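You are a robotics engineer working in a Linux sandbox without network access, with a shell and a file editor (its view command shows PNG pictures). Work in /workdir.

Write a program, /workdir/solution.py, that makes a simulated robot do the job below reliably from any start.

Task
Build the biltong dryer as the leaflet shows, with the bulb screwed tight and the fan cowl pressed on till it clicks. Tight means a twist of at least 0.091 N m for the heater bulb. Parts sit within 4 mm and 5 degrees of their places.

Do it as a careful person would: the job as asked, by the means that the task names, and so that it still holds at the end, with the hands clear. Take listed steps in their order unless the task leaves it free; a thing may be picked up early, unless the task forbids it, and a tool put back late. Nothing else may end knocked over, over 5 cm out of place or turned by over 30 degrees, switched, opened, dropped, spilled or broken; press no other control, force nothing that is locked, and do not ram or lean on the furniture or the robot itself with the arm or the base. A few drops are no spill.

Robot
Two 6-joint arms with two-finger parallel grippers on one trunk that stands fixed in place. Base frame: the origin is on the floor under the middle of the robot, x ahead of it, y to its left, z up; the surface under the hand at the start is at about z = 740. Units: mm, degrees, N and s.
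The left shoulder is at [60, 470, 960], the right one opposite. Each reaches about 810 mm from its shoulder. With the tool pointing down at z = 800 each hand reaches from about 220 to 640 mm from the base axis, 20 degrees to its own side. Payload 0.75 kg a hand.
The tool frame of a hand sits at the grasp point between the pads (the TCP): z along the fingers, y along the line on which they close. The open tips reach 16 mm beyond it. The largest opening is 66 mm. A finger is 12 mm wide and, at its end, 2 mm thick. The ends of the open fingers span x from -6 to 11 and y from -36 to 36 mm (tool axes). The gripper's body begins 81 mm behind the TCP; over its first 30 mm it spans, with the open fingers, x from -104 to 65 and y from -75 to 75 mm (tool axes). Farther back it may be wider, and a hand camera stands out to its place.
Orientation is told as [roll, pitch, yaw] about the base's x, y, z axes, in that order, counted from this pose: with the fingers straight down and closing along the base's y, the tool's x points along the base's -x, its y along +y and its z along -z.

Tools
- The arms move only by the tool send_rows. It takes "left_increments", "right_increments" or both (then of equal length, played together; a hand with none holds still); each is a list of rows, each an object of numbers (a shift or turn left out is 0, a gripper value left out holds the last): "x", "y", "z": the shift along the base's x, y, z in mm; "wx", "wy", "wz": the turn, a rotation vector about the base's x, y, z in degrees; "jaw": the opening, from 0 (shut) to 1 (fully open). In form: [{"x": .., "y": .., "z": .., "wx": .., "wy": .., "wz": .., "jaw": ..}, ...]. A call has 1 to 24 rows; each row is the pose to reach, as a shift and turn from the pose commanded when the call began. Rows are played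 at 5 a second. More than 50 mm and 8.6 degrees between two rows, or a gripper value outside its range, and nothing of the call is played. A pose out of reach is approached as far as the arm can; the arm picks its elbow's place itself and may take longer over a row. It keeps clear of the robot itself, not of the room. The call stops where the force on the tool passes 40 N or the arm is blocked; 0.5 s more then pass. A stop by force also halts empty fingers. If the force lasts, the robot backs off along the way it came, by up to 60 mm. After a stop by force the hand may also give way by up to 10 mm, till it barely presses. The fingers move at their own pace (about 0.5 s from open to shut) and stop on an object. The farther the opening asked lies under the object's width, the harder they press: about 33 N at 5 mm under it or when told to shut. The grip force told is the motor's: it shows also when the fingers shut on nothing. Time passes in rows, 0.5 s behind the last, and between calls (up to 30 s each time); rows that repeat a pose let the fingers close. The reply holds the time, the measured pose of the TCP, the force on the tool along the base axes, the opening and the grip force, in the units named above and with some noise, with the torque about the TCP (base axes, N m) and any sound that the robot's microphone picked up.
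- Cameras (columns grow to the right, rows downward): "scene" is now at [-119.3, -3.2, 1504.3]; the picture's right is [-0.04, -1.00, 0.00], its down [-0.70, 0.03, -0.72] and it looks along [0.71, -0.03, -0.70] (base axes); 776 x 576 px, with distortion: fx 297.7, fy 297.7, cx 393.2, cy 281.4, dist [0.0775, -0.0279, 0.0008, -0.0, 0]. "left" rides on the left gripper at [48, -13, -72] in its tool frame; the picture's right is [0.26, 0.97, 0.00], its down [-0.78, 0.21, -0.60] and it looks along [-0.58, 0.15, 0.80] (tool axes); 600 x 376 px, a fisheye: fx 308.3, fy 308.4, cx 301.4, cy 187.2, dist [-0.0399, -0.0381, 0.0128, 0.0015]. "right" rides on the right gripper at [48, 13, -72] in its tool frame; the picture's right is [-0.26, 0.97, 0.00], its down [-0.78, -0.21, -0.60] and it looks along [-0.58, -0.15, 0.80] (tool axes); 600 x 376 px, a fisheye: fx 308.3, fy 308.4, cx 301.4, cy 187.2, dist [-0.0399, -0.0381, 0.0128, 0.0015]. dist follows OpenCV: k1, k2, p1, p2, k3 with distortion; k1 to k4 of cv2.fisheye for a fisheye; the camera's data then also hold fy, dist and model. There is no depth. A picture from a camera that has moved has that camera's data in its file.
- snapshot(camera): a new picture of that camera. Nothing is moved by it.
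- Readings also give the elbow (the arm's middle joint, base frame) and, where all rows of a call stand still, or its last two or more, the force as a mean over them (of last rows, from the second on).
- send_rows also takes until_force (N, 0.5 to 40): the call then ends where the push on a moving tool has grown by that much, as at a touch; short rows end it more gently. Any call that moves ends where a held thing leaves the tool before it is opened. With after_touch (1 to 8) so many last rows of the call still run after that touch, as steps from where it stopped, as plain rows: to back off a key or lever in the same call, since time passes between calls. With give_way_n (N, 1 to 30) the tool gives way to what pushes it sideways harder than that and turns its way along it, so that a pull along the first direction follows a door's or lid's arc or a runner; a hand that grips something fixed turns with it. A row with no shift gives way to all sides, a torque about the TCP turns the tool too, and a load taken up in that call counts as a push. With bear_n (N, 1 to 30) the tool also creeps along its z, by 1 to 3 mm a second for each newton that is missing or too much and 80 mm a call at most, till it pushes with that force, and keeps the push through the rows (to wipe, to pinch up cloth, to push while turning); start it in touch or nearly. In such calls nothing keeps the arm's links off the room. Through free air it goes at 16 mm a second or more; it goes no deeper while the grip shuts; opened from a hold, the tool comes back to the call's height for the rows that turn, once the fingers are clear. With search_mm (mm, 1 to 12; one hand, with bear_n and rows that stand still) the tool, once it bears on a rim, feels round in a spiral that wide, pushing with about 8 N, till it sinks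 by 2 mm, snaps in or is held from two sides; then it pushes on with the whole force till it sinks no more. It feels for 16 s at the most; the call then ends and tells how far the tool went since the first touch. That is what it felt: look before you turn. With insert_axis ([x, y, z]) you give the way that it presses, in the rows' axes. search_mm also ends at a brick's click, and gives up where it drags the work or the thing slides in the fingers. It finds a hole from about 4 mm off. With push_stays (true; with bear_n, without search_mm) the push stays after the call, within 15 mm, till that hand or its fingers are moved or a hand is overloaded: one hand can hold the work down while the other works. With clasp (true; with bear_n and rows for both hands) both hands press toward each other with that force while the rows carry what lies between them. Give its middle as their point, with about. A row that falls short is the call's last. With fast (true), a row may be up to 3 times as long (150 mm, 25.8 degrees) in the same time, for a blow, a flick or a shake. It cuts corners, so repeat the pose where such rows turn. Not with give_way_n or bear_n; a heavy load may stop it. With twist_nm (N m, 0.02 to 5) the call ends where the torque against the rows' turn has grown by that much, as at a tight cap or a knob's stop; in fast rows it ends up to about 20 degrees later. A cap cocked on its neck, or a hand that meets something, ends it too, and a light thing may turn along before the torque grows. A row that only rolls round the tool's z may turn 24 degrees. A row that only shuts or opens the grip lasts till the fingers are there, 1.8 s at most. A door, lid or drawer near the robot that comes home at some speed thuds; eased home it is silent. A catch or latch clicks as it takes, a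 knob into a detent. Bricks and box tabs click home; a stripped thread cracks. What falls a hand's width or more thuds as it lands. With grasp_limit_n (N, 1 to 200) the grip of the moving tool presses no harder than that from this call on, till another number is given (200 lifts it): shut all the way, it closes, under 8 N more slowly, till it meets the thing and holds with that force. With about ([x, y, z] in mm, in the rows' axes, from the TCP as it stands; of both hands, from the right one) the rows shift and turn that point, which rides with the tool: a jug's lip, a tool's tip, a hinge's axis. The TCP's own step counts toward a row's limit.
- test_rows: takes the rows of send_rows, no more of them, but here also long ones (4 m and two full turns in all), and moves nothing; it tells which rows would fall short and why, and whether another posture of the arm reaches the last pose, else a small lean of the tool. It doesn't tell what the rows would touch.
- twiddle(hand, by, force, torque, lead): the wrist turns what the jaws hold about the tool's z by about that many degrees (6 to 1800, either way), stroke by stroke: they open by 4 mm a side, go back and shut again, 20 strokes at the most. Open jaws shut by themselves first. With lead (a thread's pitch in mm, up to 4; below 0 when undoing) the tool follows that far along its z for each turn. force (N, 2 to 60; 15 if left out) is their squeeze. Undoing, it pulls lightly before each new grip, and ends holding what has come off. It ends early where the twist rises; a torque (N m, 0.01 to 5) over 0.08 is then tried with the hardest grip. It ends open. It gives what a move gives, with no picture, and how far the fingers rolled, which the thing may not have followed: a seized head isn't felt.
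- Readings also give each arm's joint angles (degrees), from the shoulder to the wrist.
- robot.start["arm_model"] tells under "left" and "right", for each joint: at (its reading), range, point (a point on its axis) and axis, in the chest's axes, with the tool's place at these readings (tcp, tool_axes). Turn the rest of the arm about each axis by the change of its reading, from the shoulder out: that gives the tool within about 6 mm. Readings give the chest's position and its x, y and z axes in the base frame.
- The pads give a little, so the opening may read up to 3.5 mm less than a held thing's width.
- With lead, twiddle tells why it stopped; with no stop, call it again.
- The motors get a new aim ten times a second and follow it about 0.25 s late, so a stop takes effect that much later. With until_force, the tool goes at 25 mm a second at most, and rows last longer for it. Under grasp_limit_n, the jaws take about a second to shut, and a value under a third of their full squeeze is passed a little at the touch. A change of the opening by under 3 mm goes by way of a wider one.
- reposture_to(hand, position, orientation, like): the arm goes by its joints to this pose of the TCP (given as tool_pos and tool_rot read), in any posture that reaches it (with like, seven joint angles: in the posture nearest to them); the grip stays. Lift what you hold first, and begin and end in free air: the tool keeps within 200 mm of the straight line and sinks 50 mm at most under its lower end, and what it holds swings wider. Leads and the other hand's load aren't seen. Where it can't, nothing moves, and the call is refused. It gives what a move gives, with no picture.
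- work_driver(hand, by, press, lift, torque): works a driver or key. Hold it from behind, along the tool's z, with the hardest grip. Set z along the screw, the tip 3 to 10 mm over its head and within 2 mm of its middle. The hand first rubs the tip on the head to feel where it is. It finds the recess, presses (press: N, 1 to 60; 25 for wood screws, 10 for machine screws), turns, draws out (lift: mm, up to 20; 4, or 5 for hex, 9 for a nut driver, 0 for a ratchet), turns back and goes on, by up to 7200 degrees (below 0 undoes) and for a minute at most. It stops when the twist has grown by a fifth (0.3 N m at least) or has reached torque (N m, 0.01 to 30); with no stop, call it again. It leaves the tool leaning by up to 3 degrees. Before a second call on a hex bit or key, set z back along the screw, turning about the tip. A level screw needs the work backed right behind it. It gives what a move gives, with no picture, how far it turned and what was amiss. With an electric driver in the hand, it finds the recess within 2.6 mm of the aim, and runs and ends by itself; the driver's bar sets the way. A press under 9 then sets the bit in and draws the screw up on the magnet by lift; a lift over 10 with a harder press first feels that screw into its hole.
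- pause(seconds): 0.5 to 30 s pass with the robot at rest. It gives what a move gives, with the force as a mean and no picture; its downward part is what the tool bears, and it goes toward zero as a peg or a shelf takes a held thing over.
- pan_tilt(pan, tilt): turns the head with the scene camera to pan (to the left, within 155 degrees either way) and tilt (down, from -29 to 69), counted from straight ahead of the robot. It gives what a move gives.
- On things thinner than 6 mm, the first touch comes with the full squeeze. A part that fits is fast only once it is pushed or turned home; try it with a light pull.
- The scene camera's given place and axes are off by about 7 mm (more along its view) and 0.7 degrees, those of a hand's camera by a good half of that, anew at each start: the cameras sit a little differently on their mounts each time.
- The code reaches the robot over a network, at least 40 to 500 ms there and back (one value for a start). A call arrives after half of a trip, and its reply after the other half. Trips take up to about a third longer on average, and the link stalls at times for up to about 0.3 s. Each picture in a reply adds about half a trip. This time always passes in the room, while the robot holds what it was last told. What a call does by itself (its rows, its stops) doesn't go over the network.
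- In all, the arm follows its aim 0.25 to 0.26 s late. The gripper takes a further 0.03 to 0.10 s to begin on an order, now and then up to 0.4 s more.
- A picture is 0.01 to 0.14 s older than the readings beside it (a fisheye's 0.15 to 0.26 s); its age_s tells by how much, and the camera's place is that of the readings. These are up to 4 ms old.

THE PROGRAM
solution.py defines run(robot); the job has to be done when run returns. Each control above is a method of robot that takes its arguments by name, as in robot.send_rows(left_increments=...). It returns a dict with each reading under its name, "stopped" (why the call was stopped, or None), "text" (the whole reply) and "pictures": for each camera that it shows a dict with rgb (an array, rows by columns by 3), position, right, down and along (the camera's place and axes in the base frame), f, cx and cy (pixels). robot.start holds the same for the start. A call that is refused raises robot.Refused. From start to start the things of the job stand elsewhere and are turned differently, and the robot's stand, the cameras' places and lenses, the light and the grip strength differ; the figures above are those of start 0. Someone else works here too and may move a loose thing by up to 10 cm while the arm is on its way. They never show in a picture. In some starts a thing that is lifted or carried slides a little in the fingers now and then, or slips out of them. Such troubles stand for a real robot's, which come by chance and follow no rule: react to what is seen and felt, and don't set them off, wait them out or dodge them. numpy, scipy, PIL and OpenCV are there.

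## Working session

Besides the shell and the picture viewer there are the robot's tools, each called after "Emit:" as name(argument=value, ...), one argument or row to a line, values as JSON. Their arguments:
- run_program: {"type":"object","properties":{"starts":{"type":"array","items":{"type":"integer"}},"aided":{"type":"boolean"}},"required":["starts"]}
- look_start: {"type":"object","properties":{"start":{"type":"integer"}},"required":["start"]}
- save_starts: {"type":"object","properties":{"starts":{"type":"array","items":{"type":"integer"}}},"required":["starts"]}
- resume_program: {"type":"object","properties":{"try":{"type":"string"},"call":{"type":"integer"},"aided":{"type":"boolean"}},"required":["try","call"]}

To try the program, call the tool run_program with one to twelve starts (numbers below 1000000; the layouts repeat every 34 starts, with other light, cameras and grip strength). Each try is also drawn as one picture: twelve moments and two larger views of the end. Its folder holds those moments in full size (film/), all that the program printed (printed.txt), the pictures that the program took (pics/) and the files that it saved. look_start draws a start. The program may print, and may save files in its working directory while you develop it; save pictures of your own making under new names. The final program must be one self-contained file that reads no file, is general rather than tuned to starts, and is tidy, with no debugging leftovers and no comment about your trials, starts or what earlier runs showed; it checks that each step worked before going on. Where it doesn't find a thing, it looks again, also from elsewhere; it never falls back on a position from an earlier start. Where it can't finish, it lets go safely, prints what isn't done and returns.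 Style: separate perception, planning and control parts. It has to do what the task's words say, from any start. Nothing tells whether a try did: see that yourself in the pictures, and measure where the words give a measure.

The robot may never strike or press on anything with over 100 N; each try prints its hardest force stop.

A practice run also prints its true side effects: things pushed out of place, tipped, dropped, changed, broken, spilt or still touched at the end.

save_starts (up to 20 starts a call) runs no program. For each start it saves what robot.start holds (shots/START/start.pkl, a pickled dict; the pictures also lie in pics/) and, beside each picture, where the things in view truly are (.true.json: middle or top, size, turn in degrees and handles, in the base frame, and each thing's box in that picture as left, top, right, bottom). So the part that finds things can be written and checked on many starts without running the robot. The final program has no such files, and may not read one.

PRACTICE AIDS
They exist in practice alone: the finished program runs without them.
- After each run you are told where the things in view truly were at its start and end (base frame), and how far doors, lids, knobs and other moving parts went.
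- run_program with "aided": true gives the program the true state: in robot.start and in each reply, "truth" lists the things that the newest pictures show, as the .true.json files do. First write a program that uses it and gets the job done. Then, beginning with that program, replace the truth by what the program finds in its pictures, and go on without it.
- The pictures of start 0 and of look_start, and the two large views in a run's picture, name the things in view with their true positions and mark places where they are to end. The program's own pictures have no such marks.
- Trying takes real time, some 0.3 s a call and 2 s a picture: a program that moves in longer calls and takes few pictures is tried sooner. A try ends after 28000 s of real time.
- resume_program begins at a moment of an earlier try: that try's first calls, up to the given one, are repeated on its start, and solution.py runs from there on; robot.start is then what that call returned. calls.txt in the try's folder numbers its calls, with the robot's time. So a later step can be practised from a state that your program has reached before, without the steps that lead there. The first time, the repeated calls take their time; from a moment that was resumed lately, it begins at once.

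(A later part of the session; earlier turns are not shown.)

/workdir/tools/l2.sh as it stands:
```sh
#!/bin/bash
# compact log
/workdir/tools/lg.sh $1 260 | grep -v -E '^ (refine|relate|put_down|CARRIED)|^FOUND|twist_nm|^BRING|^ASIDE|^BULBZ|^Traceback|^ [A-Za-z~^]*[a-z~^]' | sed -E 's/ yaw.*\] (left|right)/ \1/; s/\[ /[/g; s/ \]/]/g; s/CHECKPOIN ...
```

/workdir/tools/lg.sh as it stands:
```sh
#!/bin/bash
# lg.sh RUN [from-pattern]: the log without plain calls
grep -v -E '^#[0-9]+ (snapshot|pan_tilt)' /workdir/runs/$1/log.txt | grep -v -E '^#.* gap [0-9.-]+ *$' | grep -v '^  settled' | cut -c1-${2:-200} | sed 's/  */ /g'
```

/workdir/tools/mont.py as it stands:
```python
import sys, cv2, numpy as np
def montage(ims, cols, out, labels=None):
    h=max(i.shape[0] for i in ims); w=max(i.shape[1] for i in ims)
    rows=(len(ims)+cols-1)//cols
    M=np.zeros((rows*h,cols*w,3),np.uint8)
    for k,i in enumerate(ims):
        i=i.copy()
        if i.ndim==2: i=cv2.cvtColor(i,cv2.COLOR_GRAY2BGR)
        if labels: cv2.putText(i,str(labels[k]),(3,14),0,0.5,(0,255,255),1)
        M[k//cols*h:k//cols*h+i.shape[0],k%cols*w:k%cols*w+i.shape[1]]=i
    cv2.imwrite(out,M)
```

```bash
cd /workdir; for s in 38 42 44 43 35; do echo "=== $s"; tools/l2.sh 037_start$s | cut -c1-1100 | sed -n '/TAKE rod.*  S /,$p' | sed -E 's/\.[0-9]? /. /g' | sed 's/\. / /g' ; done | cut -c1-900
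```

```text
=== 38
TAKE rod [328 -372 761.6] right tilt 37 roll 0  S [2 -1 30 0 -0 -0.6]  S [1 -0 16 -0 -0 -0.2] IN [1 0 1 -0 -0 -0.1] CHECK rod [5 -0 1 0 0 0.2] 
TROUBLE the rod doesn't sit in its place REFOUND rod [387 75 930.6] yaw 77 lean 0 [0 0.95] CHECK rod [4 -1 1 0 -0 0.3] 
TAKE rod [387 75 930.6] left tilt 29 roll 0  S [0 0 31 -0 0 0.2]  S [0 0 14 -0 -0 0.2] IN [-0 -0 1 0 0 0.1] CHECK rod [0 0 0 1 0 0.2] CK 563 rod 
TAKE rod [333 -229 743.7] right tilt 45 roll 0  S [4 -2 31 -0 -2 0.1]  S [0 -0 14 0 0 -0.2] IN [1 1 1 -0 -0 0.1] CHECK rod [2 -0 0 0 -0 -0.4] CK 587 rod 
TAKE rod [647 -200 744.4] right tilt 32 roll -13  S [2 -1 35 0 -0 -0.6]  S [1 -0 15 0 0 0.] IN [0 1 0 -0 -0 0.3] CHECK rod [1 0 0 0 -0 0.5] CK 624 rod 
TAKE lid [335 312 754.] left tilt 22 roll 0  S [3 -4 36 -0 -0 -0.4] 
TROUBLE the dryer isn't where it was REFOUND base [385 70 763.9] yaw -13 lean 0 [0 0.7]  S [3 -1 39 -0 -1 -0.3] 
TROUBLE the dryer isn't where it was REFOUND base [385 71 763.8] yaw -13 lean 0 [0 0.68]  S [1 -2 36 -0 -0 -0.3]  S [-6 -11 30 4 -3 1.5]  S [3 -2 5 -0 2 0.4]  S [3 0 9 -0 -0 0.3] 
TROUBLE the dryer isn't where it was 
TROUBLE the dryer isn't where it was REFOUND base [386 71 763.9] yaw -12 lean 0 [0 0.63] 
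TAKE lid [334 311 752.8] left tilt 22 roll 0 
#726 send l 16 cpu0 t1869 [337.8, 305.8, 942.7] F [1.4, 0.1, 5.3] gap 0 stopped in row 7 (left hand): the held thing left the tool; CM  
TROUBLE the lid slipped out of the fingers REFOUND lid [339 303 754.1] yaw 88 lean 0 [0.89 0.91] CHECK lid [-97 216 -188 -0 0 -79.1] 
TAKE lid [339 303 754.1] left tilt 22 roll 0 
#745 send l 18 cpu0 t1929 [386.7, 72.9, 1006.2] F [-1.0, 1.9, -0.6] gap 0 stopped in row 17 (left hand): the held thing left the tool; CM  
TROUBLE the lid slipped out of the fingers 
TROUBLE the right hand has no place to look from 
TROUBLE the right hand has no place to look from 
TROUBLE the right hand has no place to look from 
TROUBLE the right hand has no place to look from 
TROUBLE the right hand has no place to look from 
TROUBLE the right hand has no place to look from 
TROUBLE the lid is nowhere to be seen TimeoutError: dev limit  
=== 42
TAKE rod [392 641 745.2] left tilt 14 roll 0  S [1 -1 26 0 0 0.1]  S [1 -0 14 0 0 0.2] IN [0 -1 1 -0 0 -0.1] CHECK rod [-0 -0 0 1 -0 0.2] CK 531 rod 
TAKE rod [648 539 744.3] left tilt 29 roll 0  S [-2 -1 31 -0 1 -0.1]  S [0 -1 14 0 0 0.4] IN [0 0 3 0 0 -0.] CHECK rod [0 0 0 1 -0 0.2] CK 556 rod 
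TAKE rod [342 -162 744.3] right tilt 22 roll 0  S [2 -1 31 -0 -0 0.3]  S [1 -0 14 0 -0 -0.1] IN [-0 0 1 -0 -0 0.4] CHECK rod [1 0 0 -1 -0 0.3] CK 581 rod 
TAKE lid [373 425 754.] left tilt 29 roll 0  S [2 -3 33 -0 -0 -0.6]  S [5 2 31 -5 2 -0.2]  S [3 -7 10 -0 -0 -0.3]  S [1 -4 10 -0 -0 -0.5]  S [1 -4 6 -0 -2 -0.4]  S [4 -7 37 -1 -3 -0.4]  S [-4 5 29 -4 -3 -0.5]  S [4 -6 10 -0 -0 -0.2]  S [5 -6 9 -0 -0 -0.6]  S [5 -6 10 -0 -0 -0.9]  S [9 -8 38 -1 -1 -0.8]  S [-4 -7 29 4 -3 0.1]  S [2 -0 5 -0 -0 -0.5] 
TROUBLE the lid doesn't go in  S [2 -0 32 -0 -0 0.]  S [-4 -6 29 4 -3 -0.5]  S [1 -1 5 -0 -0 -0.6]  S [5 -6 37 -1 -1 0.5]  S [6 -6 29 4 2 0.6] 
TROUBLE the dryer isn't where it was  S [3 -4 38 -1 -1 -0.7]  S [6 4 30 -5 2 -0.3] 
TROUBLE the dryer isn't where it was 
TROUBLE the lid doesn't go in  S [1 -2 32 -0 0 0.] 
TROUBLE the dryer isn't where it was REFOUND base [371 58 764.5] yaw 2 lean 0 [0 0.63] 
TAKE lid [374 426 754.] left tilt 29 roll 0  S [5 -4 34 -0 -0 -0.2]  S [-3 -7 29 4 -3 -0.3]  S [3 1 7 -0 1 -0.1]  S [4 0 4 -0 2 -0.6]  S [4 1 5 -0 2 -0.6]  S [7 -1 38 -1 1 -0.8]  S [-3 5 29 -4 -3 -0.3]  S [5 -8 9 -0 -0 -0.6]  S [5 -6 9 -0 -0 -0.7]  S [5 -5 9 -0 -0 -0.7]  S [8 -8 38 -1 -1 -0.9]  S [7 -7 30 4 2 -0.2]  S [0 0 7 -0 -0 -0.3] 
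TROUBLE the dryer isn't where it was 
TROUBLE the lid doesn't go in  S [2 -0 31 -0 -0 -0.]  S [-2 -6 31 4 -3 -0.2] 
TROUBLE the dryer isn't where it was  S [6 -4 39 -1 -1 -0.1]  S [8 -6 31 4 2 0.4]  S [0 0 6 -0 -1 -0.1]  S [-0 0 1 -0 -0 -0.2]  S [5 -5 38 -1 -1 -0.2]  S [5 3 30 -4 2 -0.5] 
TROUBLE the dryer isn't where it was 
TROUBLE the lid doesn't go in  S [2 -2 33 -0 0 -0.2]  S [7 -6 29 4 2 0.]  S [-0 -0 7 -0 -0 -0.3]  S [-1 0 3 -0 -0 -0.4]  S [6 -5 39 -1 -1 -0.]  S [6 4 30 -4 2 -0.4] 
TROUBLE the dryer isn't where it was  S [5 -10 41 -1 -0 -0.9]  S [-3 3 31 -4 -4 0.3]  S [7 -6 9 -0 -0 -0.7] TimeoutError: dev limit  
=== 44
TAKE rod [396 -274 744.3] right tilt 29 roll 0  S [4 -2 32 -0 -1 -0.2]  S [0 -0 15 0 0 0.1] IN [-0 -1 2 -0 -0 0.] CHECK rod [1 -0 1 1 0 -0.1] CK 409 rod 
TAKE rod [373 -447 744.5] right tilt 37 roll 0  S [7 -2 31 -0 -0 -0.6]  S [1 -0 14 -0 1 -0.3] IN [0 -0 1 0 -0 -0.1] CHECK rod [0 -0 0 1 0 -0.3] CK 443 rod 
TAKE rod [313 -110 759.5] left tilt 30 roll 6  S [-3 -2 33 0 0 0.2]  S [-0 0 15 0 -0 -0.3] IN [-2 0 2 0 0 0.] CHECK rod [-2 -1 0 0 -0 -0.2] CK 472 rod 
TAKE lid [353 333 754.1] left tilt 22 roll 0  S [1 -1 32 -0 -0 0.2]  S [-4 -5 27 4 -3 0.4]  S [2 0 7 -0 0 -0.4]  S [2 0 5 -0 2 -0.2]  S [2 -1 7 -0 0 -0.4]  S [4 -3 39 -1 0 -0.8]  S [-4 2 32 -5 -3 -0.2]  S [3 -7 8 -0 -1 -0.5]  S [2 -6 6 0 -1 -0.6]  S [2 -6 7 -0 -1 -0.7]  S [5 -8 41 -1 -2 -0.7]  S [6 2 30 -4 2 0.3]  S [0 -7 9 -0 -0 -0.7]  S [-0 -4 8 -0 -0 -0.9]  S [-0 -5 8 -0 0 -0.8] 
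TROUBLE the lid doesn't go in  S [2 -0 32 0 -0 0.1]  S [6 -6 21 3 2 -0.]  S [-1 0 5 -0 -0 -0.2] 
TROUBLE the dryer isn't where it was  S [1 -4 39 -1 -1 0.]  S [-3 -5 28 4 -3 0.3]  S [2 0 6 -0 1 -0.2]  S [2 -1 3 -0 -0 -0.3]  S [2 -3 41 -1 -0 0.1]  S [5 5 31 -4 2 0.] 
TROUBLE the dryer isn't where it was 
TROUBLE the lid doesn't go in  S [1 -0 38 -0 0 -0.3] 
TROUBLE the dryer isn't where it was REFOUND base [397 66 764.2] yaw 7 lean 0 [0 0.6] 
TAKE lid [355 330 753.7] left tilt 22 roll 0 
#698 send l 19 cpu0 t1370 [340.7, 335.8, 939.9] F [7.8, -5.3, 2.0] gap 0 stopped in row 12 (left hand): the held thing left the tool; CM ['heard: thud'] 
TROUBLE the lid slipped out of the fingers REFOUND lid [327 365 754.4] yaw -89 lean 0 [0.87 0.92] CHECK lid [-30 305 -188 -0 -0 83.3] 
TAKE lid [327 365 754.4] left tilt 29 roll 0  S [2 -5 31 -0 -0 -0.5]  S [-5 4 29 -4 -3 0.]  S [4 -8 8 -0 -0 -0.6]  S [4 -4 8 -0 -0 -0.3]  S [4 -4 8 -0 -0 -0.5]  S [7 -5 38 -1 -1 -0.6]  S [6 -7 30 4 2 0.1]  S [-1 0 7 -0 -0 0.1]  S [-1 0 0 -0 -0 -0.3]  S [3 -4 41 -1 -1 -0.3]  S [6 3 31 -4 2 -0.3]  S [1 -6 9 -0 -0 -0.5]  S [1 -4 6 1 -0 -1.3]  S [-0 -3 9 -0 -0 -0.7] 
TROUBLE the lid doesn't go in  S [2 -0 33 -0 -0 -0.2] 
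TROUBLE the dryer isn't where it was REFOUND base [396 67 764.2] yaw 7 lean 0 [0 0.62]  S [1 -2 36 -0 -0 -0.1]  S [-4 -5 27 4 -3 -0.1] 
TROUBLE the dryer isn't where it was  S [4 -4 39 -2 0 -1.]  S [7 4 30 -4 2 -0.5] 
TROUBLE the dryer isn't where it was  S [1 -9 37 -1 -0 -1.3]  S [-3 3 28 -5 -3 1.1] 
TROUBLE the dryer isn't where it was 
TROUBLE the lid doesn't go in 
TAKE lid [329 363 753.9] left tilt 29 roll 0  S [2 -2 34 -0 -0 -1.2]  S [-4 -4 26 4 -3 0.]  S [4 0 9 -1 -0 -0.2] 
TROUBLE the dryer isn't where it was  S [3 -3 35 -1 5 -0.9]  S [-4 4 29 -4 -3 -0.]  S [4 -6 9 -0 -0 -0.7]  S [4 -4 8 -0 -0 -0.7]  S [6 -2 5 0 1 -0.3]  S [9 -5 40 -1 0 -0.7]  S [6 -6 30 4 2 -0.4]  S [-0 0 5 -0 -0 -0.2] 
TROUBLE the dryer isn't where it was TimeoutError: dev limit  
=== 43
TAKE rod [441 -385 745.6] right tilt 29 roll 0  S [-0 -1 32 -0 0 0.1]  S [-1 -0 14 -0 -0 -0.] IN [1 -0 0 0 0 0.1] CHECK rod [1 -0 0 -1 -0 0.3] CK 452 rod 
TAKE rod [331 -423 747.4] right tilt 45 roll 0  S [-4 -1 34 -0 0 -0.8]  S [-1 -0 15 -0 0 -0.1] IN [1 -0 -0 0 0 0.2] CHECK rod [-0 0 0 0 0 0.2] CK 477 rod 
TAKE rod [497 -75 760.8] right tilt 29 roll 0  S [-6 -1 35 -0 -0 -1.]  S [-0 -0 14 0 -0 0.2] IN [0 -0 0 -0 0 -0.1] CHECK rod [-0 -1 1 -0 -0 0.3] CK 505 rod 
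TAKE lid [358 359 754.] left tilt 22 roll 0  S [-2 1 33 -0 0 0.5]  S [-7 -4 26 4 -2 -0.6] 
TROUBLE the dryer isn't where it was  S [-4 -0 38 -1 2 -0.3]  S [-6 5 28 -4 -2 -0.3] 
TROUBLE the dryer isn't where it was  S [-3 -4 35 -1 1 0.1]  S [4 -6 28 4 3 0.8] 
TROUBLE the dryer isn't where it was 
TROUBLE the lid doesn't go in  S [-0 -1 34 -0 -2 -0.4]  S [-4 -6 29 4 -2 0.3]  S [1 2 2 -0 1 -0.2]  S [-5 -5 38 -1 1 0.7]  S [-7 4 30 -5 -1 -0.5] 
TROUBLE the dryer isn't where it was  S [-4 -4 38 -1 2 0.4]  S [5 5 27 -4 3 0.2]  S [-6 -6 8 -0 -0 0.1]  S [-5 -5 8 -0 0 -0.1]  S [-6 -4 8 -0 -0 0.] 
TROUBLE the lid doesn't go in  S [-3 -2 36 -0 1 0.5]  S [-6 -5 27 4 -2 0.2]  S [-0 1 7 -0 0 -0.7]  S [-1 0 5 -2 0 -0.8]  S [-0 1 4 -0 -1 -0.7] 
TROUBLE the dryer isn't where it was REFOUND base [349 75 764.3] yaw 90 lean 0 [0 0.76] 
TAKE lid [358 357 753.7] left tilt 22 roll 0  S [-5 -1 35 -0 1 0.4]  S [-6 5 28 -4 -2 -0.4]  S [0 -1 2 -0 0 -0.4]  S [-6 -6 37 -0 1 0.3]  S [5 5 27 -4 3 0.3]  S [-7 -4 8 -0 -0 0.]  S [-5 -4 8 -0 -0 0.4]  S [-6 -3 8 -0 -0 0.6]  S [-10 -6 39 -1 1 0.6]  S [-6 -5 27 4 -2 0.]  S [-0 2 3 -0 1 0.]  S [-2 -0 6 -0 1 -0.1]  S [0 1 2 -0 0 0.5] 
TROUBLE the lid doesn't go in  S [-2 -2 35 -0 0 -0.1]  S [-6 -6 29 4 -2 0.1]  S [-2 -2 2 -0 1 -1.4]  S [-1 0 4 -0 1 -0.7]  S [-0 0 2 -0 0 -1.]  S [-5 -5 37 -1 2 1.6]  S [-6 5 26 -4 -2 -0.4]  S [-0 -4 7 -0 0 0.1]  S [0 -3 3 -0 2 -0.1]  S [-2 -5 6 -0 1 0.1]  S [-4 -10 38 -1 2 1.2]  S [4 -4 27 4 3 -0.2]  S [-4 -0 3 -0 -2 -0.5]  S [-4 1 7 -0 -0 0.2]  S [-5 1 7 -0 -0 0.3] 
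TROUBLE the lid doesn't go in  S [-2 2 34 -0 1 1.6]  S [4 -6 29 4 3 0.3] 
TROUBLE the dryer isn't where it was  S [-5 0 40 -1 -1 0.8]  S [-5 -4 25 4 -2 -0.7] 
TROUBLE the dryer isn't where it was  S [-1 -2 39 -2 -0 1.3] 
TROUBLE the dryer isn't where it was REFOUND base [349 75 764.4] yaw 90 lean 0 [0 0.69] 
TAKE lid [357 355 753.7] left tilt 22 roll 0 
TROUBLE the lid isn't where it was REFOUND lid [388 314 754.1] yaw 89 lean 0 [0.87 0.89] CHECK lid [239 -39 -189 -0 -0 -0.9] 
TAKE lid [388 314 754.1] left tilt 14 roll 0 TimeoutError: dev limit  
=== 35
TAKE rod [397 580 741.6] left tilt 0 roll 0  S [-2 0 30 -0 0 0.5]  S [-0 0 15 0 0 -0.2] IN [0 0 0 0 0 0.2] CHECK rod [0 0 0 -1 -0 0.] CK 430 rod 
TAKE rod [443 13 760.4] left tilt 23 roll 6  S [-6 0 32 -0 1 0.5]  S [-0 -0 14 0 0 -0.2] IN [-2 1 1 0 0 0.] CHECK rod [-2 0 0 -2 0 -0.4] CK 455 rod 
TAKE rod [567 -246 743.3] right tilt 30 roll -6  S [5 -3 31 -0 -1 -0.2]  S [-0 0 14 -0 -2 1.1] IN [1 1 4 -0 -0 0.1] CHECK rod [2 -1 0 -3 0 0.] CK 479 rod 
TAKE lid [348 387 754.2] left tilt 14 roll 0  S [0 -3 33 -0 -0 0.2]  S [5 5 29 -4 2 -0.2]  S [1 -6 11 -0 0 -0.3]  S [0 -3 8 1 0 -0.]  S [-1 -5 12 -1 0 -0.4]  S [1 -9 38 -2 -0 -0.5]  S [6 -6 29 4 2 -0.1]  S [-2 -0 6 -2 1 -0.3]  S [3 -7 37 -1 -0 -0.1]  S [-5 -6 27 4 -3 0.2]  S [3 0 7 -1 2 -1.1]  S [4 0 6 -0 2 -0.6]  S [4 -0 5 -0 2 -0.7] 
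TROUBLE the lid doesn't go in  S [3 -0 34 -0 -0 -0.6]  S [6 -7 30 4 2 0.3]  S [-1 0 8 -1 0 -0.3]  S [-1 0 2 -0 -0 -0.5]  S [3 -5 36 -1 -1 0.1]  S [-4 -5 29 4 -3 -0.8]  S [1 -0 7 -0 -1 -0.5]  S [2 -0 2 -0 -0 -0.8]  S [3 -1 36 -1 -1 1.]  S [5 5 27 -4 2 -0.1]  S [0 -6 10 -0 0 -1.1]  S [-0 -4 9 0 0 -2.]  S [0 -3 9 0 0 -1.8] 
TROUBLE the lid doesn't go in  S [0 -1 33 -0 -0 0.9]  S [5 -6 29 4 2 -0.1]  S [-1 1 7 -1 0 -0.1]  S [-1 0 2 -0 -0 -0.2] IN [1 -2 1 -0 -0 0.] CHECK lid [0 -1 0 -0 0 -0.1] CK 691 lid 
TAKE fan [303 -200 750.6] right tilt 14 roll 0 
TAKE fan [310 2 752.9] left tilt 29 roll 0  S [-1 1 32 0 -0 0.3]  S [-4 -3 26 -10 11 0.2]  S [0 0 13 -10 9 0.3] IN [0 -1 1 -0 0 0.4] 
TROUBLE the fan doesn't sit in its place REFOUND fan [163 -439 781.] yaw 0 lean 15 [0.34 0.68] CHECK fan [-403 -499 -175 3 14 -17.5] 
TROUBLE the fan can't be taken anywhere 
TROUBLE the fan can't be taken anywhere 
TROUBLE the fan can't be taken anywhere 
TROUBLE the fan can't be taken anywhere 
TROUBLE the fan can't be taken anywhere <run_path>.Trouble: the fan can't be taken anywhere  
```

```bash
cd /workdir; cat src/4_finding.py; ls runs/037_start44/o_0[45]* | head -60 | xargs -n1 basename | tr '\n' ' '
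```

```text
# ======================================================================================
# Perception: finding things
# ======================================================================================

WORK_AREA = np.array([[150.0, -720.0], [860.0, 720.0]])
ON_TABLE = (15, 15, 0.1, 0.05, 0.05, 6)
ON_ANYTHING = (15, 15, 6, 6, 6, 8)
ROUGHLY = (15, 15, 12, 2, 1, 6)
NUDGED = (5, 5, 0.7, 0.5, 0.5, 4)
IN_HAND = (3, 0.4, 3, 0.4, 3, 0.4)
ALONG_AXIS = (0.05, 0.05, 5, 0.01, 0.01, 0.01)
ROCKING = (0.3, 0.3, 0.02, 2, 2, 1.5)
UNSTEADY = (0.4, 0.4, 0.4, 0.07, 0.07, 0.07)


def around(point, span):
    return np.array([point[:2] - span, point[:2] + span])


def accounted_for(picture, scene, colour, height):
    """A mask of the pixels where known things may show this colour, or may hide what is at this height."""
    mask = np.zeros(picture.rgb.shape[:2], np.uint8)
    share = np.linspace(0, 1, 5)[:, None, None]
    for thing in scene + picture.screens:
        eye = apply(inv(thing.pose), picture.eye)[0]
        for solid in thing.kind.bulk:
            if solid.colour in (colour, BLUE, UNSEEN) or apply(thing.pose, solid.corners)[:, 2].max() > height - 2:
                edges = solid.outline(eye)
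                points = apply(thing.pose, (edges[:, 0] * share + edges[:, 1] * (1 - share)).reshape(-1, 3))
                if np.any(unit(points - picture.eye) @ picture.pose[:3, 2] > 0.4):
                    pixels = picture.project(points)
                    polygon = pixels[np.argsort(bearing(pixels - pixels.mean(0)))]
                    cv2.fillPoly(mask, [np.clip(polygon, -1e4, 1e4).round().astype(np.int32)], 1)
    return cv2.dilate(mask, np.ones((3, 3), np.uint8))


def plan_view(pictures, scene, colour, xs, ys, height):
    """How much the pictures show of a colour at each point of a level grid."""
    points = grid(xs, ys, [height])
    total, weights = 0.25 * 0.05, 0.05
    for picture in pictures:
        pixels = np.float32(picture.project(points)).reshape(len(xs), len(ys), 2)
        hidden = cv2.remap(accounted_for(picture, scene, colour, height), pixels, None, cv2.INTER_NEAREST)
        detail = picture.focal[0] * (picture.eye[2] - height) / np.sum((points - picture.eye) ** 2, 1)
        weight = np.clip(detail, 0, 1).reshape(hidden.shape) * (hidden == 0) * picture.contains(pixels)
        shown = cv2.remap(likeness(colour, picture.rgb * picture.gain), pixels, None, cv2.INTER_LINEAR)
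        total, weights = total + weight * shown, weights + weight
    return np.float32(total / weights)


def likely_poses(kind, look, pictures, scene, area, floor):
    """The poses within an area at which a look's probes score best, each with its score."""
    cell = 3.0 if kind.radius < 70 else 5.0
    pad = int(max(norm(points[:, :2], axis=1).max() for _, _, points in look.probes) / cell) + 2
    xs, ys = (np.arange(low - pad * cell, high + pad * cell, cell) for low, high in area.T)
    shape = (len(xs) - 2 * pad, len(ys) - 2 * pad)
    layers = {(colour, z): plan_view(pictures, scene, colour, xs, ys, floor + z)
              for colour, z in {(colour, z) for colour, _, points in look.probes for z in points[:, 2]}}
    best, best_yaw = np.full(shape, -1, np.float32), np.zeros(shape, np.float32)
    for yaw in np.arange(0, look.period or 1, 5 if kind.radius > 55 else 15):
        score = np.zeros(shape, np.float32)
        for colour, weight, points in look.probes:
            cells = np.round(apply(turn(Z, yaw), points)[:, :2] / cell).astype(int) + pad
            score += np.float32(weight / len(points)) * sum(
                layers[colour, z][i:i + shape[0], j:j + shape[1]] for (i, j), z in zip(cells, points[:, 2]))
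        best_yaw[score > best] = yaw
        best = np.maximum(best, score)
    for _ in range(4):
        i, j = np.unravel_index(best.argmax(), shape)
        if best[i, j] > 0.25:
            yield best[i, j], move(xs[i + pad], ys[j + pad], floor) @ turn(Z, float(best_yaw[i, j])) @ look.attitude
        cv2.circle(best, (int(j), int(i)), 8, -1, cv2.FILLED)


def agreement(outlines):
    """The share of the outlines' points that lie on edges in the pictures."""
    return sum(outline.agreeing().sum() for outline in outlines) / (sum(len(o.points) for o in outlines) + 4)


def level(thing):
    """A rod looks the same however it has rolled; its grips count on its y lying level."""
    if thing.kind is ROD:
        thing.pose = thing.pose @ move(z=5) @ turn(X, -bearing(thing.pose[2, [2, 1]])) @ move(z=-5)


def new_group(kind):
    """A thing that is yet to be found, with the parts that come standing in it."""
    return [Thing(kind, np.eye(4))] + [Thing(held, place) for held, place in kind.holds]


def put_at(group, pose):
    """Moves things as one, so that the first of them has the pose."""
    change = pose @ inv(group[0].pose)
    for thing in group:
        thing.pose = change @ thing.pose


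def nearest_alike(kind, pose, reference):
    """Of the poses in which a thing looks the same, the one that is turned least from the reference."""
    return min(pose @ turn(Z, np.arange(0, 360, kind.period or 3)), key=lambda other: norm(other - reference))


def spot(group, pictures, scene, area, spread, floors=(0,), guesses=()):
    """Looks for things that move as one and that the scene lacks. Where they aren't seen, they stay and this is False."""
    thing, best, found = group[0], 0.22, None
    before = thing.pose
    candidates = [(0.7, pose) for pose in guesses]
    for look, floor in itertools.product(thing.kind.looks, floors):
        candidates += likely_poses(thing.kind, look, pictures, scene, area, TABLE_Z + floor)
    for score, pose in sorted(candidates, key=lambda candidate: -candidate[0]):
        if score < best:
            break
        put_at(group, nearest_alike(thing.kind, pose, before))
        blur = 8 * max(picture.focal[0] / norm(thing.middle - picture.eye) for picture in pictures)
        freedom = Freedom(group, move(*thing.middle), spread)
        quality = agreement(fit(pictures, group, [freedom], scene + group, (2 + blur, 2 + blur / 2, 2)))
        if quality > 0.45 and score * quality > best:
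            best, found = score * quality, thing.pose
            thing.note = (score, quality)
    put_at(group, before if found is None else found)
    level(thing)
    return found is not None


def find_table(picture):
    """The table top as a solid: the hull of the large green areas."""
    xs, ys = np.arange(100.0, 1100, 8), np.arange(-1000.0, 1000, 8)
    green = np.uint8(plan_view([picture], [], GREEN, xs, ys, TABLE_Z) > 0.6)
    _, labels = cv2.connectedComponents(cv2.dilate(cv2.erode(green, np.ones((4, 4))), np.ones((14, 14))))
    areas = np.bincount(labels.ravel(), labels.ravel() > 0)
    i, j = np.nonzero((areas[labels] > areas.max() / 10) & cv2.erode(green, np.ones((3, 3))))
    corners = cv2.approxPolyDP(cv2.convexHull(np.float32(np.c_[xs[i], ys[j]])), 6, True)[:, 0]
    return Solid(GREEN, [(x, y, z) for x, y in corners for z in (0, 2 * TABLE_Z)])


def find_mount(calibration, picture, gap):
    """Finds where a hand's camera sits, from how it shows the open fingers."""
    fingers = hand_pieces(np.eye(4), gap)[:2]
    picture.pose, picture.arms, picture.finger_places = calibration.given_mount, [], []
    freedom = Freedom([picture], picture.pose, (4, 4, 4, 0.35, 0.35, 0.35))
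    quality = agreement(fit([picture], fingers, [freedom], fingers, (40, 25, 12, 8, 5, 3, 2, 2)))
    calibration.mount = picture.pose
    return quality


def coarse_turn(picture, scene):
    """The turn of a camera that best lays the colours of known things on those in its picture."""
    pixels = grid(np.arange(4, picture.size[0], 9), np.arange(4, picture.size[1], 9))
    rays = picture.rays(pixels)
    _, colours, _ = first_hits(scene, picture.eye, rays)
    landing = picture.eye[:2] + rays[:, :2] * (TABLE_Z - picture.eye[2]) / np.minimum(rays[:, 2:], -1e-3)
    known = np.where(colours == GREEN, np.all((landing > WORK_AREA[0]) & (landing < WORK_AREA[1]), 1), colours <= WHITE)
    rays, colours = rays[known], colours[known]
    shown = np.stack([cv2.blur(likeness(colour, picture.rgb * picture.gain), (7, 7)) for colour in range(WHITE + 1)])
    shown[:, accounted_for(picture, [], BLACK, 0) > 0] = 0.5

    def score(vector):
        seen_at = picture.project(picture.eye + rays @ from_twist(np.r_[0, 0, 0, vector])[:3, :3])
        column, row = np.clip(seen_at, 0, picture.size - 1).astype(int).T
        return np.where(picture.contains(seen_at), shown[colours, row, column], 0.5) @ np.where(colours == GREEN, 0.4, 1)

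    best = np.zeros(3)
    for step, count in ((3.0, 5), (1.0, 2)):
        best = max(best + step * grid(*[np.arange(-count, count + 1)] * 3), key=score)
    return best


def register(picture, calibration, landmarks):
    """Adds a picture to an arm's calibration, which may still be far off."""
    if len(calibration.members) < 3:
        picture.pose = displaced(picture.pose, np.r_[0, 0, 0, coarse_turn(picture, landmarks + [PLATFORM])])
    fit([picture], landmarks, [Freedom([picture], picture.pose, (15, 15, 15, 3, 3, 3))], landmarks, (24, 16, 10, 6))
    calibration.learn(picture)


def adjust(pictures, calibrations, groups, slack, reaches):
    """Fits the arms' calibrations, the pictures and the groups of things to one another."""
    things = [thing for group in groups for thing in group.members]
    return fit(pictures, things, list(calibrations) + groups + slack, things + [PLATFORM], reaches)


def refine(group, pictures, scene, spread):
    """Lays things that move as one on close pictures. Where these don't show them, they stay and this is False."""
    before = group[0].pose
    freedom = Freedom(group, move(*group[0].middle), spread)
    shown = agreement(fit(pictures, group[:1], [freedom], scene, (14, 8, 5, 3, 2))) > 0.35
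    if not shown:
        put_at(group, before)
    level(group[0])
    return shown


def landmarks_for(kind, dryer):
    """The parts of the dryer by which a kind's place is best told."""
    kinds = (LID,) if kind in (FAN, COWL) else (BASE, POST, MESH) if kind in (MESH, PANE, ROD, LID) else (BASE,)
    return [part for part in dryer if part.kind in kinds]


def relate(part, frame, spread, dryer, pictures, scene):
    """Measures a part against the dryer, in its own hand's picture and in further ones.

    Returns how the hand's pose has to be corrected, and how well the part and the dryer were seen.
    """
    corrected = frame
    for _ in range(4):
        hand, own = Freedom([pictures[0], part], corrected, (1.5, 1.5, 1.5, 0.2, 0.2, 0.2)), Freedom([part], corrected, spread)
        freedoms = [hand, own, Freedom(dryer, dryer[0].pose, (2, 2, 0.02, 0.01, 0.01, 1))]
        freedoms += [Freedom([picture], picture.pose, (1.5, 1.5, 1.5, 0.25, 0.25, 0.25)) for picture in pictures[1:]]
        outlines = fit(pictures, [part] + landmarks_for(part.kind, dryer), freedoms, scene, (14, 8, 5, 3, 2, 2))
        corrected = hand.frame
        if norm(own.used) < 4:
            break
    return (corrected @ inv(frame), agreement([outline for outline in outlines if outline.thing is part]),
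            agreement([outline for outline in outlines if outline.thing is not part]))


def post_tops(posts, pictures, scene):
    """Where the tops of posts are as they lean in their sockets, and how well each post was seen."""
    upright = [post.pose for post in posts]
    freedoms = [Freedom([post], post.pose @ move(z=8), ROCKING) for post in posts]
    outlines = fit(pictures, posts, freedoms, scene, (12, 8, 5, 3, 2, 2))
    tops = np.array([(post.pose @ move(z=POST.height))[:3, 3] for post in posts])
    qualities = [agreement([outline for outline in outlines if outline.thing is post]) for post in posts]
    for post, pose in zip(posts, upright):
        post.pose = pose
    return tops, qualities


def sits_at(part, goal):
    """Whether a part, as measured, is in a place. A bulb or a cowl that is only set on may lean and stand higher."""
    offset = inv(goal) @ nearest_alike(part.kind, part.pose, goal)
    corners = part.kind.bounds.corners
    shifts = apply(offset, corners) - corners
    aside, up = (5, 10) if part.kind in (BULB, COWL) else (3.5, 3.2 if part.kind is DISH else 4.5)
    return norm(shifts.mean(0)[:2]) < aside and np.abs(shifts[:, 2]).max() < up and abs(bearing(offset[:3, 0])) < 6


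class Eyes:
    """Takes pictures and gives each the pose that its camera truly had."""

    def __init__(self, robot, arms):
        self.robot, self.arms = robot, arms
        self.head_error = np.eye(4)
        self.gains = {}
        self.biases = {hand: [] for hand in HANDS}

    def take(self, camera):
        return self.develop(camera, self.robot.snapshot(camera=camera)["pictures"][camera])

    def develop(self, camera, data):
        screens = [piece for hand, arm in self.arms.items() if hand != camera for piece in arm.pieces()]
        if camera == "scene":
            picture = Picture(data, camera_pose(data) @ self.head_error, screens)
        else:
            arm = self.arms[camera]
            tool = camera_pose(data) @ inv(arm.calibration.given_mount)
            self.biases[camera].append(tool_pose(camera, arm.reading)[:3, 3] - tool[:3, 3])
            arm.reading = joints_for(camera, move(*np.median(self.biases[camera], 0)) @ tool)
            picture = Picture(data, arm.calibration.camera(arm.reading), screens, arm.pieces()[:2], arm.reading)
        picture.balance(self.gains.get(camera))
        self.gains.setdefault(camera, picture.gain)
        return picture
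o_0402_relate.jpg o_0408_relate.jpg o_0414_refine.jpg o_0425_relate.jpg o_0436_relate.jpg o_0442_relate.jpg o_0448_refine.jpg o_0458_relate.jpg o_0465_relate.jpg o_0471_relate.jpg o_0476_refine.jpg o_0485_relate.jpg o_0493_relate.jpg o_0505_relate.jpg o_0508_relate.jpg o_0511_relate.jpg o_0514_relate.jpg o_0525_relate.jpg o_0537_relate.jpg o_0540_relate.jpg o_0543_relate.jpg o_0546_relate.jpg o_0557_relate.jpg o_0569_relate.jpg o_0572_relate.jpg o_0575_relate.jpg o_0581_relate.jpg o_0592_relate.jpg 
```

```bash
cd /workdir; cat src/2_kit.py; cat tools/mo.py tools/crop.py
```

```text
# ======================================================================================
# The kit, and the robot's own shape
# ======================================================================================

# Colours. DARK and BRIGHT go by lightness alone, METAL mirrors whatever is near, and the
# outline of an UNSEEN solid isn't looked for.
GREEN, WOOD, BROWN, RED, WHITE, BLACK, BLUE, DARK, BRIGHT, METAL, UNSEEN = range(11)
WIDEST_GAP = 66.2
Look = collections.namedtuple("Look", "attitude period probes")


class Kind:
    """The shape of a thing, with its origin in the middle of its foot.

    period: the turn about z after which it looks the same; 0 if it is round.
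    probes: (colour, weight, points) that tell it from other things in a picture.
    fallen: further attitudes in which it can lie, each with its own period and probes.
    holds: (kind, pose) of the parts that come standing in it.
    mass: what the hand bears of it, in kg.
    """

    def __init__(self, name, period, solids, probes=(), holds=(), fallen=(), beads=None, mass=0.03):
        self.name, self.period, self.solids, self.holds, self.mass = name, period, solids, holds, mass
        self.looks = [Look(np.eye(4), period, probes), *fallen] if probes else []
        self.bulk = [solid for solid in solids if not solid.is_mark]
        corners = np.vstack([solid.corners for solid in solids])
        self.bounds = Solid(UNSEEN, grid(*zip(corners.min(0), corners.max(0))), rounded=not period)
        self.radius = norm(self.bounds.half)
        self.height = corners[:, 2].max()
        self.beads = np.vstack([solid.beads(8.0) for solid in self.bulk]) if beads is None else beads


class Thing:
    def __init__(self, kind, pose):
        self.kind, self.pose = kind, pose

    @property
    def middle(self):
        return apply(self.pose, self.kind.bounds.middle)[0]


def mark(colour, length, width, z, x=0.0, y=0.0):
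    return box(colour, length, width, z - 0.05, z + 0.05, x, y)


def round_mark(colour, radius, z):
    return drum(colour, radius, z - 0.05, z + 0.05)


def walls(colour, length, width, thickness, bottom, top):
    return [wall for s in (-0.5, 0.5) for wall in (
        box(colour, length, thickness, bottom, top, y=s * (width - thickness)),
        box(colour, thickness, width, bottom, top, x=s * (length - thickness)))]


def patch(length, width, z, count=5):
    return grid(np.linspace(-length, length, count) / 2, np.linspace(-width, width, count) / 2, [z])


def border(length, width, z, count=7):
    points = patch(length, width, z, count)
    return points[np.isclose(np.abs(points[:, :2]) * 2, [length, width]).any(1)]


def finger_beads():
    heights = np.array([16, 12, 8, 3, -3, -10, -19, -30, -44, -60])
    front, back, inner, outer = (np.interp(-heights, [-17, 20, 45, 70], sizes) for sizes in (
        (-2, -15, -24, -30), (9.5, 18, 29, 32), (0, 1, 6, 8), (2, 18, 27, 28)))
    return np.array([(x, (i + o) / 2, z, (o - i) / 2) for z, f, b, i, o in zip(heights, front, back, inner, outer)
                     for x in np.linspace(f + (o - i) / 2, b - (o - i) / 2, 3)])


DECK, HOLDER_TOP, LID_DECK, COLLAR_TOP, NOTCH_FLOOR = 30.3, 47.3, 16.0, 28.3, 154.0
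SOCKETS = grid([-90, 90], [-55, 55], [DECK])

BASE = Kind("base", 180,
            [box(WOOD, 229.6, 159.6, 0, DECK), drum(WHITE, 22.3, DECK, 39.4), drum(WHITE, 16.3, 39.4, HOLDER_TOP),
             round_mark(DARK, 7.5, HOLDER_TOP)] + [mark(DARK, 20.9, 20.9, z, x, y) for x, y, z in SOCKETS],
            [(WOOD, 0.5, border(214, 144, 30)), (WOOD, -0.4, border(250, 180, 30)), (DARK, 0.3, SOCKETS),
             (DARK, -0.3, border(214, 144, 30)), (WHITE, 0.2, circle(14, 42, 8))], mass=0)
LID = Kind("lid", 180,
           [box(WOOD, 226, 156, 0, LID_DECK), box(UNSEEN, 49.8, 49.8, LID_DECK, COLLAR_TOP)]
           + walls(BRIGHT, 49.8, 49.8, 3.9, COLLAR_TOP - 0.05, COLLAR_TOP + 0.05),
           [(WOOD, 0.8, border(210, 140, 16)), (WOOD, -0.5, border(244, 174, 16)),
            (DARK, 0.2, patch(24, 24, 28, 3)), (DARK, -0.3, border(180, 110, 16, 3))], mass=0.36)
BULB = Kind("bulb", 0,
            [drum(METAL, 6.8, 0, 18), lathe(WHITE, (7.7, 18), (12.8, 27.4), (12.8, 46.4), (6, 53.7))],
            [(WHITE, 1.0, circle(7, 37, 8)), (WHITE, -1.0, circle(23, 37))],
            fallen=[Look(move(z=z) @ turn(Y, tilt) @ move(z=-37), 360,
                         [(WHITE, 0.6, circle(7, z, 8)), (WHITE, 0.25, grid([-x], [-2, 2], [top])),
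                          (WHITE, -1.0, np.roll(circle(23, z), 8, 0)[:17])])
                    for tilt, z, x, top in ((85, 13, 26, 13), (145, 17, 16, 39))])
DISH = Kind("dish", 180, walls(WHITE, 45.4, 74.4, 3, 0, 17.6) + [box(WHITE, 44, 73, 0, 3)],
            [(WHITE, 1.0, patch(38, 68, 17)), (WHITE, -1.0, border(58, 88, 17))])
SHIELD = Kind("shield", 0,
              [drum(UNSEEN, 27, 0, 61), lathe(WHITE, (27.2, 60.8), (27.2, 61), (10, 65.5))],
              [(WHITE, 1.0, np.vstack([circle(21, 61, 16), circle(10, 61, 8)])), (WHITE, -1.0, circle(34, 61))])
POST = Kind("post", 90,
            [box(METAL, 20, 20, 0, 190), mark(BRIGHT, 10.2, 10.2, 190)]
            + [slot for s in (-10, 10) for slot in (box(DARK, 5, 0.1, 0, 190, y=s), box(DARK, 0.1, 5, 0, 190, x=s))]
            + [mark(BRIGHT, 7.4, 7.4, 190, x, y) for x, y in grid([-6.25, 6.25], [-6.25, 6.25])],
            [(BRIGHT, 1.0, patch(12, 12, 190, 3)), (BRIGHT, -1.0, border(32, 32, 190, 5))], mass=0.1,
            fallen=[Look(move(z=10) @ turn(Y, 90) @ move(z=-95), 180,
                         [(BRIGHT, weight, grid(np.linspace(-88, 88, 12), [-y, y], [20]))
                          for weight, y in ((1.0, 6), (-1.0, 22))])])
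MESH = Kind("mesh panel", 180, [box(WOOD, 97.7, 4, 0, 165.2), box(BLACK, 66, 4.1, 27.3, 137.6)])
PANE = Kind("notched pane", 180,
            [box(BLUE, 168, 4, 0, NOTCH_FLOOR)]
            + [box(BLUE, size, 4, NOTCH_FLOOR, 165.2, x) for x, size in ((-70, 28), (-25, 38), (25, 38), (70, 28))])
ROD = Kind("rod", 180, [Solid(WOOD, np.vstack([circle(4.75, -60.5, 16), circle(4.75, 60.5, 16)])[:, ::-1] + [0, 0, 5])],
           [(WOOD, 1.0, grid(np.linspace(-56, 56, 17), [0], [8])),
            (WOOD, -1.0, grid(np.linspace(-56, 56, 9), [-12, 12], [8])), (WOOD, -0.2, grid([-76, -68, 68, 76], [0], [8]))])
FAN = Kind("fan", 90, [box(BLACK, 38.6, 38.6, 0, 24.3), round_mark(WHITE, 7.3, 24.3)],
           [(BLACK, 0.7, border(31, 31, 24, 5)), (BLACK, -0.7, border(56, 56, 24)), (WHITE, 0.3, patch(4, 4, 24, 2))])
COWL = Kind("cowl", 90, [box(RED, 58, 58, 0, 31.5)], [(RED, 1.0, patch(48, 48, 30)), (RED, -1.0, border(72, 72, 30))])

# The leaflet's steps in their order, with each part's place on the base.
PLACES = {
    BULB: [move(z=39)],
    DISH: [move(x, 0, DECK - 3) for x in (-54, 54)],
    SHIELD: [move(z=DECK + 1)],
    POST: [move(x, y, z - 24) for x, y, z in SOCKETS],
    MESH: [turn(Z, yaw) @ move(0, 90, DECK) for yaw in (90, 270)],
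    PANE: [turn(Z, yaw) @ move(0, 55, DECK) for yaw in (180, 0)],
    ROD: [move(x, 0, DECK + NOTCH_FLOOR) @ turn(Z, 90) for x in (-50, 0, 50)],
    LID: [move(z=DECK + 158)],
    FAN: [move(z=DECK + 158 + LID_DECK)],
    COWL: [move(z=DECK + 158 + LID_DECK)],
}

STAND = Kind("post stand", 180, [box(BROWN, 239.7, 78.6, 0, 32.2)],
             [(BROWN, 0.6, patch(224, 64, 32, 7)), (BROWN, -0.5, border(260, 100, 32)),
              (BRIGHT, 0.5, grid([-90, -30, 30, 90], [-3, 3], [200])),
              (BRIGHT, -0.5, grid([-110, -60, 0, 60, 110], [-20, 0, 20], [200]))],
             [(POST, move(x, 0, 10)) for x in (-90, -30, 30, 90)])
RACK = Kind("panel rack", 360, [box(BROWN, 140, 160, 0, 12.5)] + [box(UNSEEN, 15, 156, 12.5, 48, x) for x in (-29, 29)],
            [(WOOD, 0.25, grid(np.linspace(-42, 42, 5), [-60, -20], [168])),
             (WOOD, 0.25, grid([-41, 41], [-60], [60, 120])), (WOOD, -0.3, grid([-20, 0, 20], [-60], [60, 120])),
             (BLUE, 0.25, grid([-70, -25, 25, 70], [20, 60], [168])),
             (BROWN, 0.25, grid([-62, -50, 50, 62], [-74], [12])), (BROWN, -0.25, grid([-80, -40, 0, 40, 80], [-100], [12]))],
            [(kind, move(0, y, 13.5)) for kind, y in ((MESH, -60), (MESH, -20), (PANE, 20), (PANE, 60))])
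TRAY = Kind("tray", 360,
            [box(BROWN, 163.6, 111.2, 0, 8.3), drum(BROWN, 13, 8.3, 21, 62), drum(DARK, 7.5, 20.95, 21.05, 62)]
            + [box(BROWN, 12, 104, 8.3, 20, x) for x in (-73, 17)],
            [(BROWN, 0.9, patch(150, 98, 8, 7)), (BROWN, -0.9, border(180, 128, 8)),
             (DARK, 0.3, grid([62], [0], [21])), (DARK, -0.3, grid([-40], [-20, 20], [8]))])
LEAFLET = Kind("leaflet", 360,
               [Solid(WHITE, [(x, y + t, z) for x in (-210, 210) for y, z in ((0, 2), (143, 266)) for t in (0, 3)]),
                Solid(UNSEEN, [(x, y, z) for x in (-209, 209) for y, z in ((4, 0), (190, 0), (144, 260))])],
               [(colour, weight, apply(move(0, 70, 132) @ turn(X, 61.6), points).round()) for colour in (WHITE, BRIGHT)
                for weight, points in ((0.4, patch(390, 270, 0, 7)), (0.4, border(400, 280, 0)), (-0.7, border(450, 330, 0)))])

PLATFORM = Thing(Kind("platform", 360, [box(UNSEEN, 580, 1210, 700, 835, -112)]), np.eye(4))
ELBOW_ROOM = Kind("elbow room", 90, [box(UNSEEN, 360, 360, 0, 20)])
FINGER = Kind("finger", 360,
              [Solid(BLACK, [(-1.1, 0, 16.9), (8.9, 0, 16.9), (-0.1, 1.9, 16.9), (8.9, 1.9, 16.9),
                             (-23.26, 6.12, -45), (-20.3, 18, -45), (16.3, 4, -20), (16.3, 17.9, -20)]),
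               Solid(UNSEEN, np.vstack([grid([-10, 17], [5, 19], [-21]), grid([-18, 29], [7, 26], [-44]),
                                        grid([-30, 30], [9, 27], [-75])]))], beads=finger_beads())


def arm_piece(name, solids):
    return Kind(name, 360, solids, beads=np.vstack([solid.beads(40.0) * [1, 1, 1, 1.2] for solid in solids]))


PALM = arm_piece("palm", [box(UNSEEN, 80, 156, -105, -75), box(UNSEEN, 34, 56, -100, -68, 48),
                          box(UNSEEN, 90, 62, -138, -95, -85), box(UNSEEN, 70, 70, -235, -105)])
LOWER_LINK = arm_piece("forearm", [box(UNSEEN, 66, 66, -30, FOREARM)])
UPPER_LINK = arm_piece("upper arm", [box(UNSEEN, 80, 80, 0, UPPER_ARM + 20, -15)])


def hand_pieces(tool, gap):
    """Both fingers and the palm, as things."""
    mirror = np.diag([1.0, -1.0, 1.0, 1.0])
    return [Thing(FINGER, tool @ move(y=gap / 2)), Thing(FINGER, tool @ mirror @ move(y=gap / 2)), Thing(PALM, tool)]


def arm_pieces(hand, joints, gap):
    _, upper, _, fore, _, tool = link_poses(hand, joints)
    return hand_pieces(tool, gap) + [Thing(LOWER_LINK, fore), Thing(UPPER_LINK, upper)]
import sys,cv2; sys.path.insert(0,'/workdir/tools')
from mont import montage
cols=int(sys.argv[1]); z=float(sys.argv[2]); f=sys.argv[3:]
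def rd(x):
    i=cv2.imread(x)
    if '/pics/' in x and 'scene' not in x: i=i[::-1,::-1]
    return cv2.resize(i,None,fx=z,fy=z,interpolation=cv2.INTER_AREA if z<1 else cv2.INTER_CUBIC)
montage([rd(x) for x in f],cols,'/workdir/view/a.png',[x.replace('runs/','')[-34:] for x in f])
import sys,cv2; sys.path.insert(0,'/workdir/tools')
from mont import montage
cols=int(sys.argv[1]); z=float(sys.argv[2]); x0,y0,x1,y1=map(int,sys.argv[3].split(',')); f=sys.argv[4:]
montage([cv2.resize(cv2.imread(x)[y0:y1,x0:x1],None,fx=z,fy=z,interpolation=cv2.INTER_AREA if z<1 else cv2.INTER_CUBIC) for x in f],cols,'/workdir/view/a.png',[x.split('/')[-1] for x in f])
```

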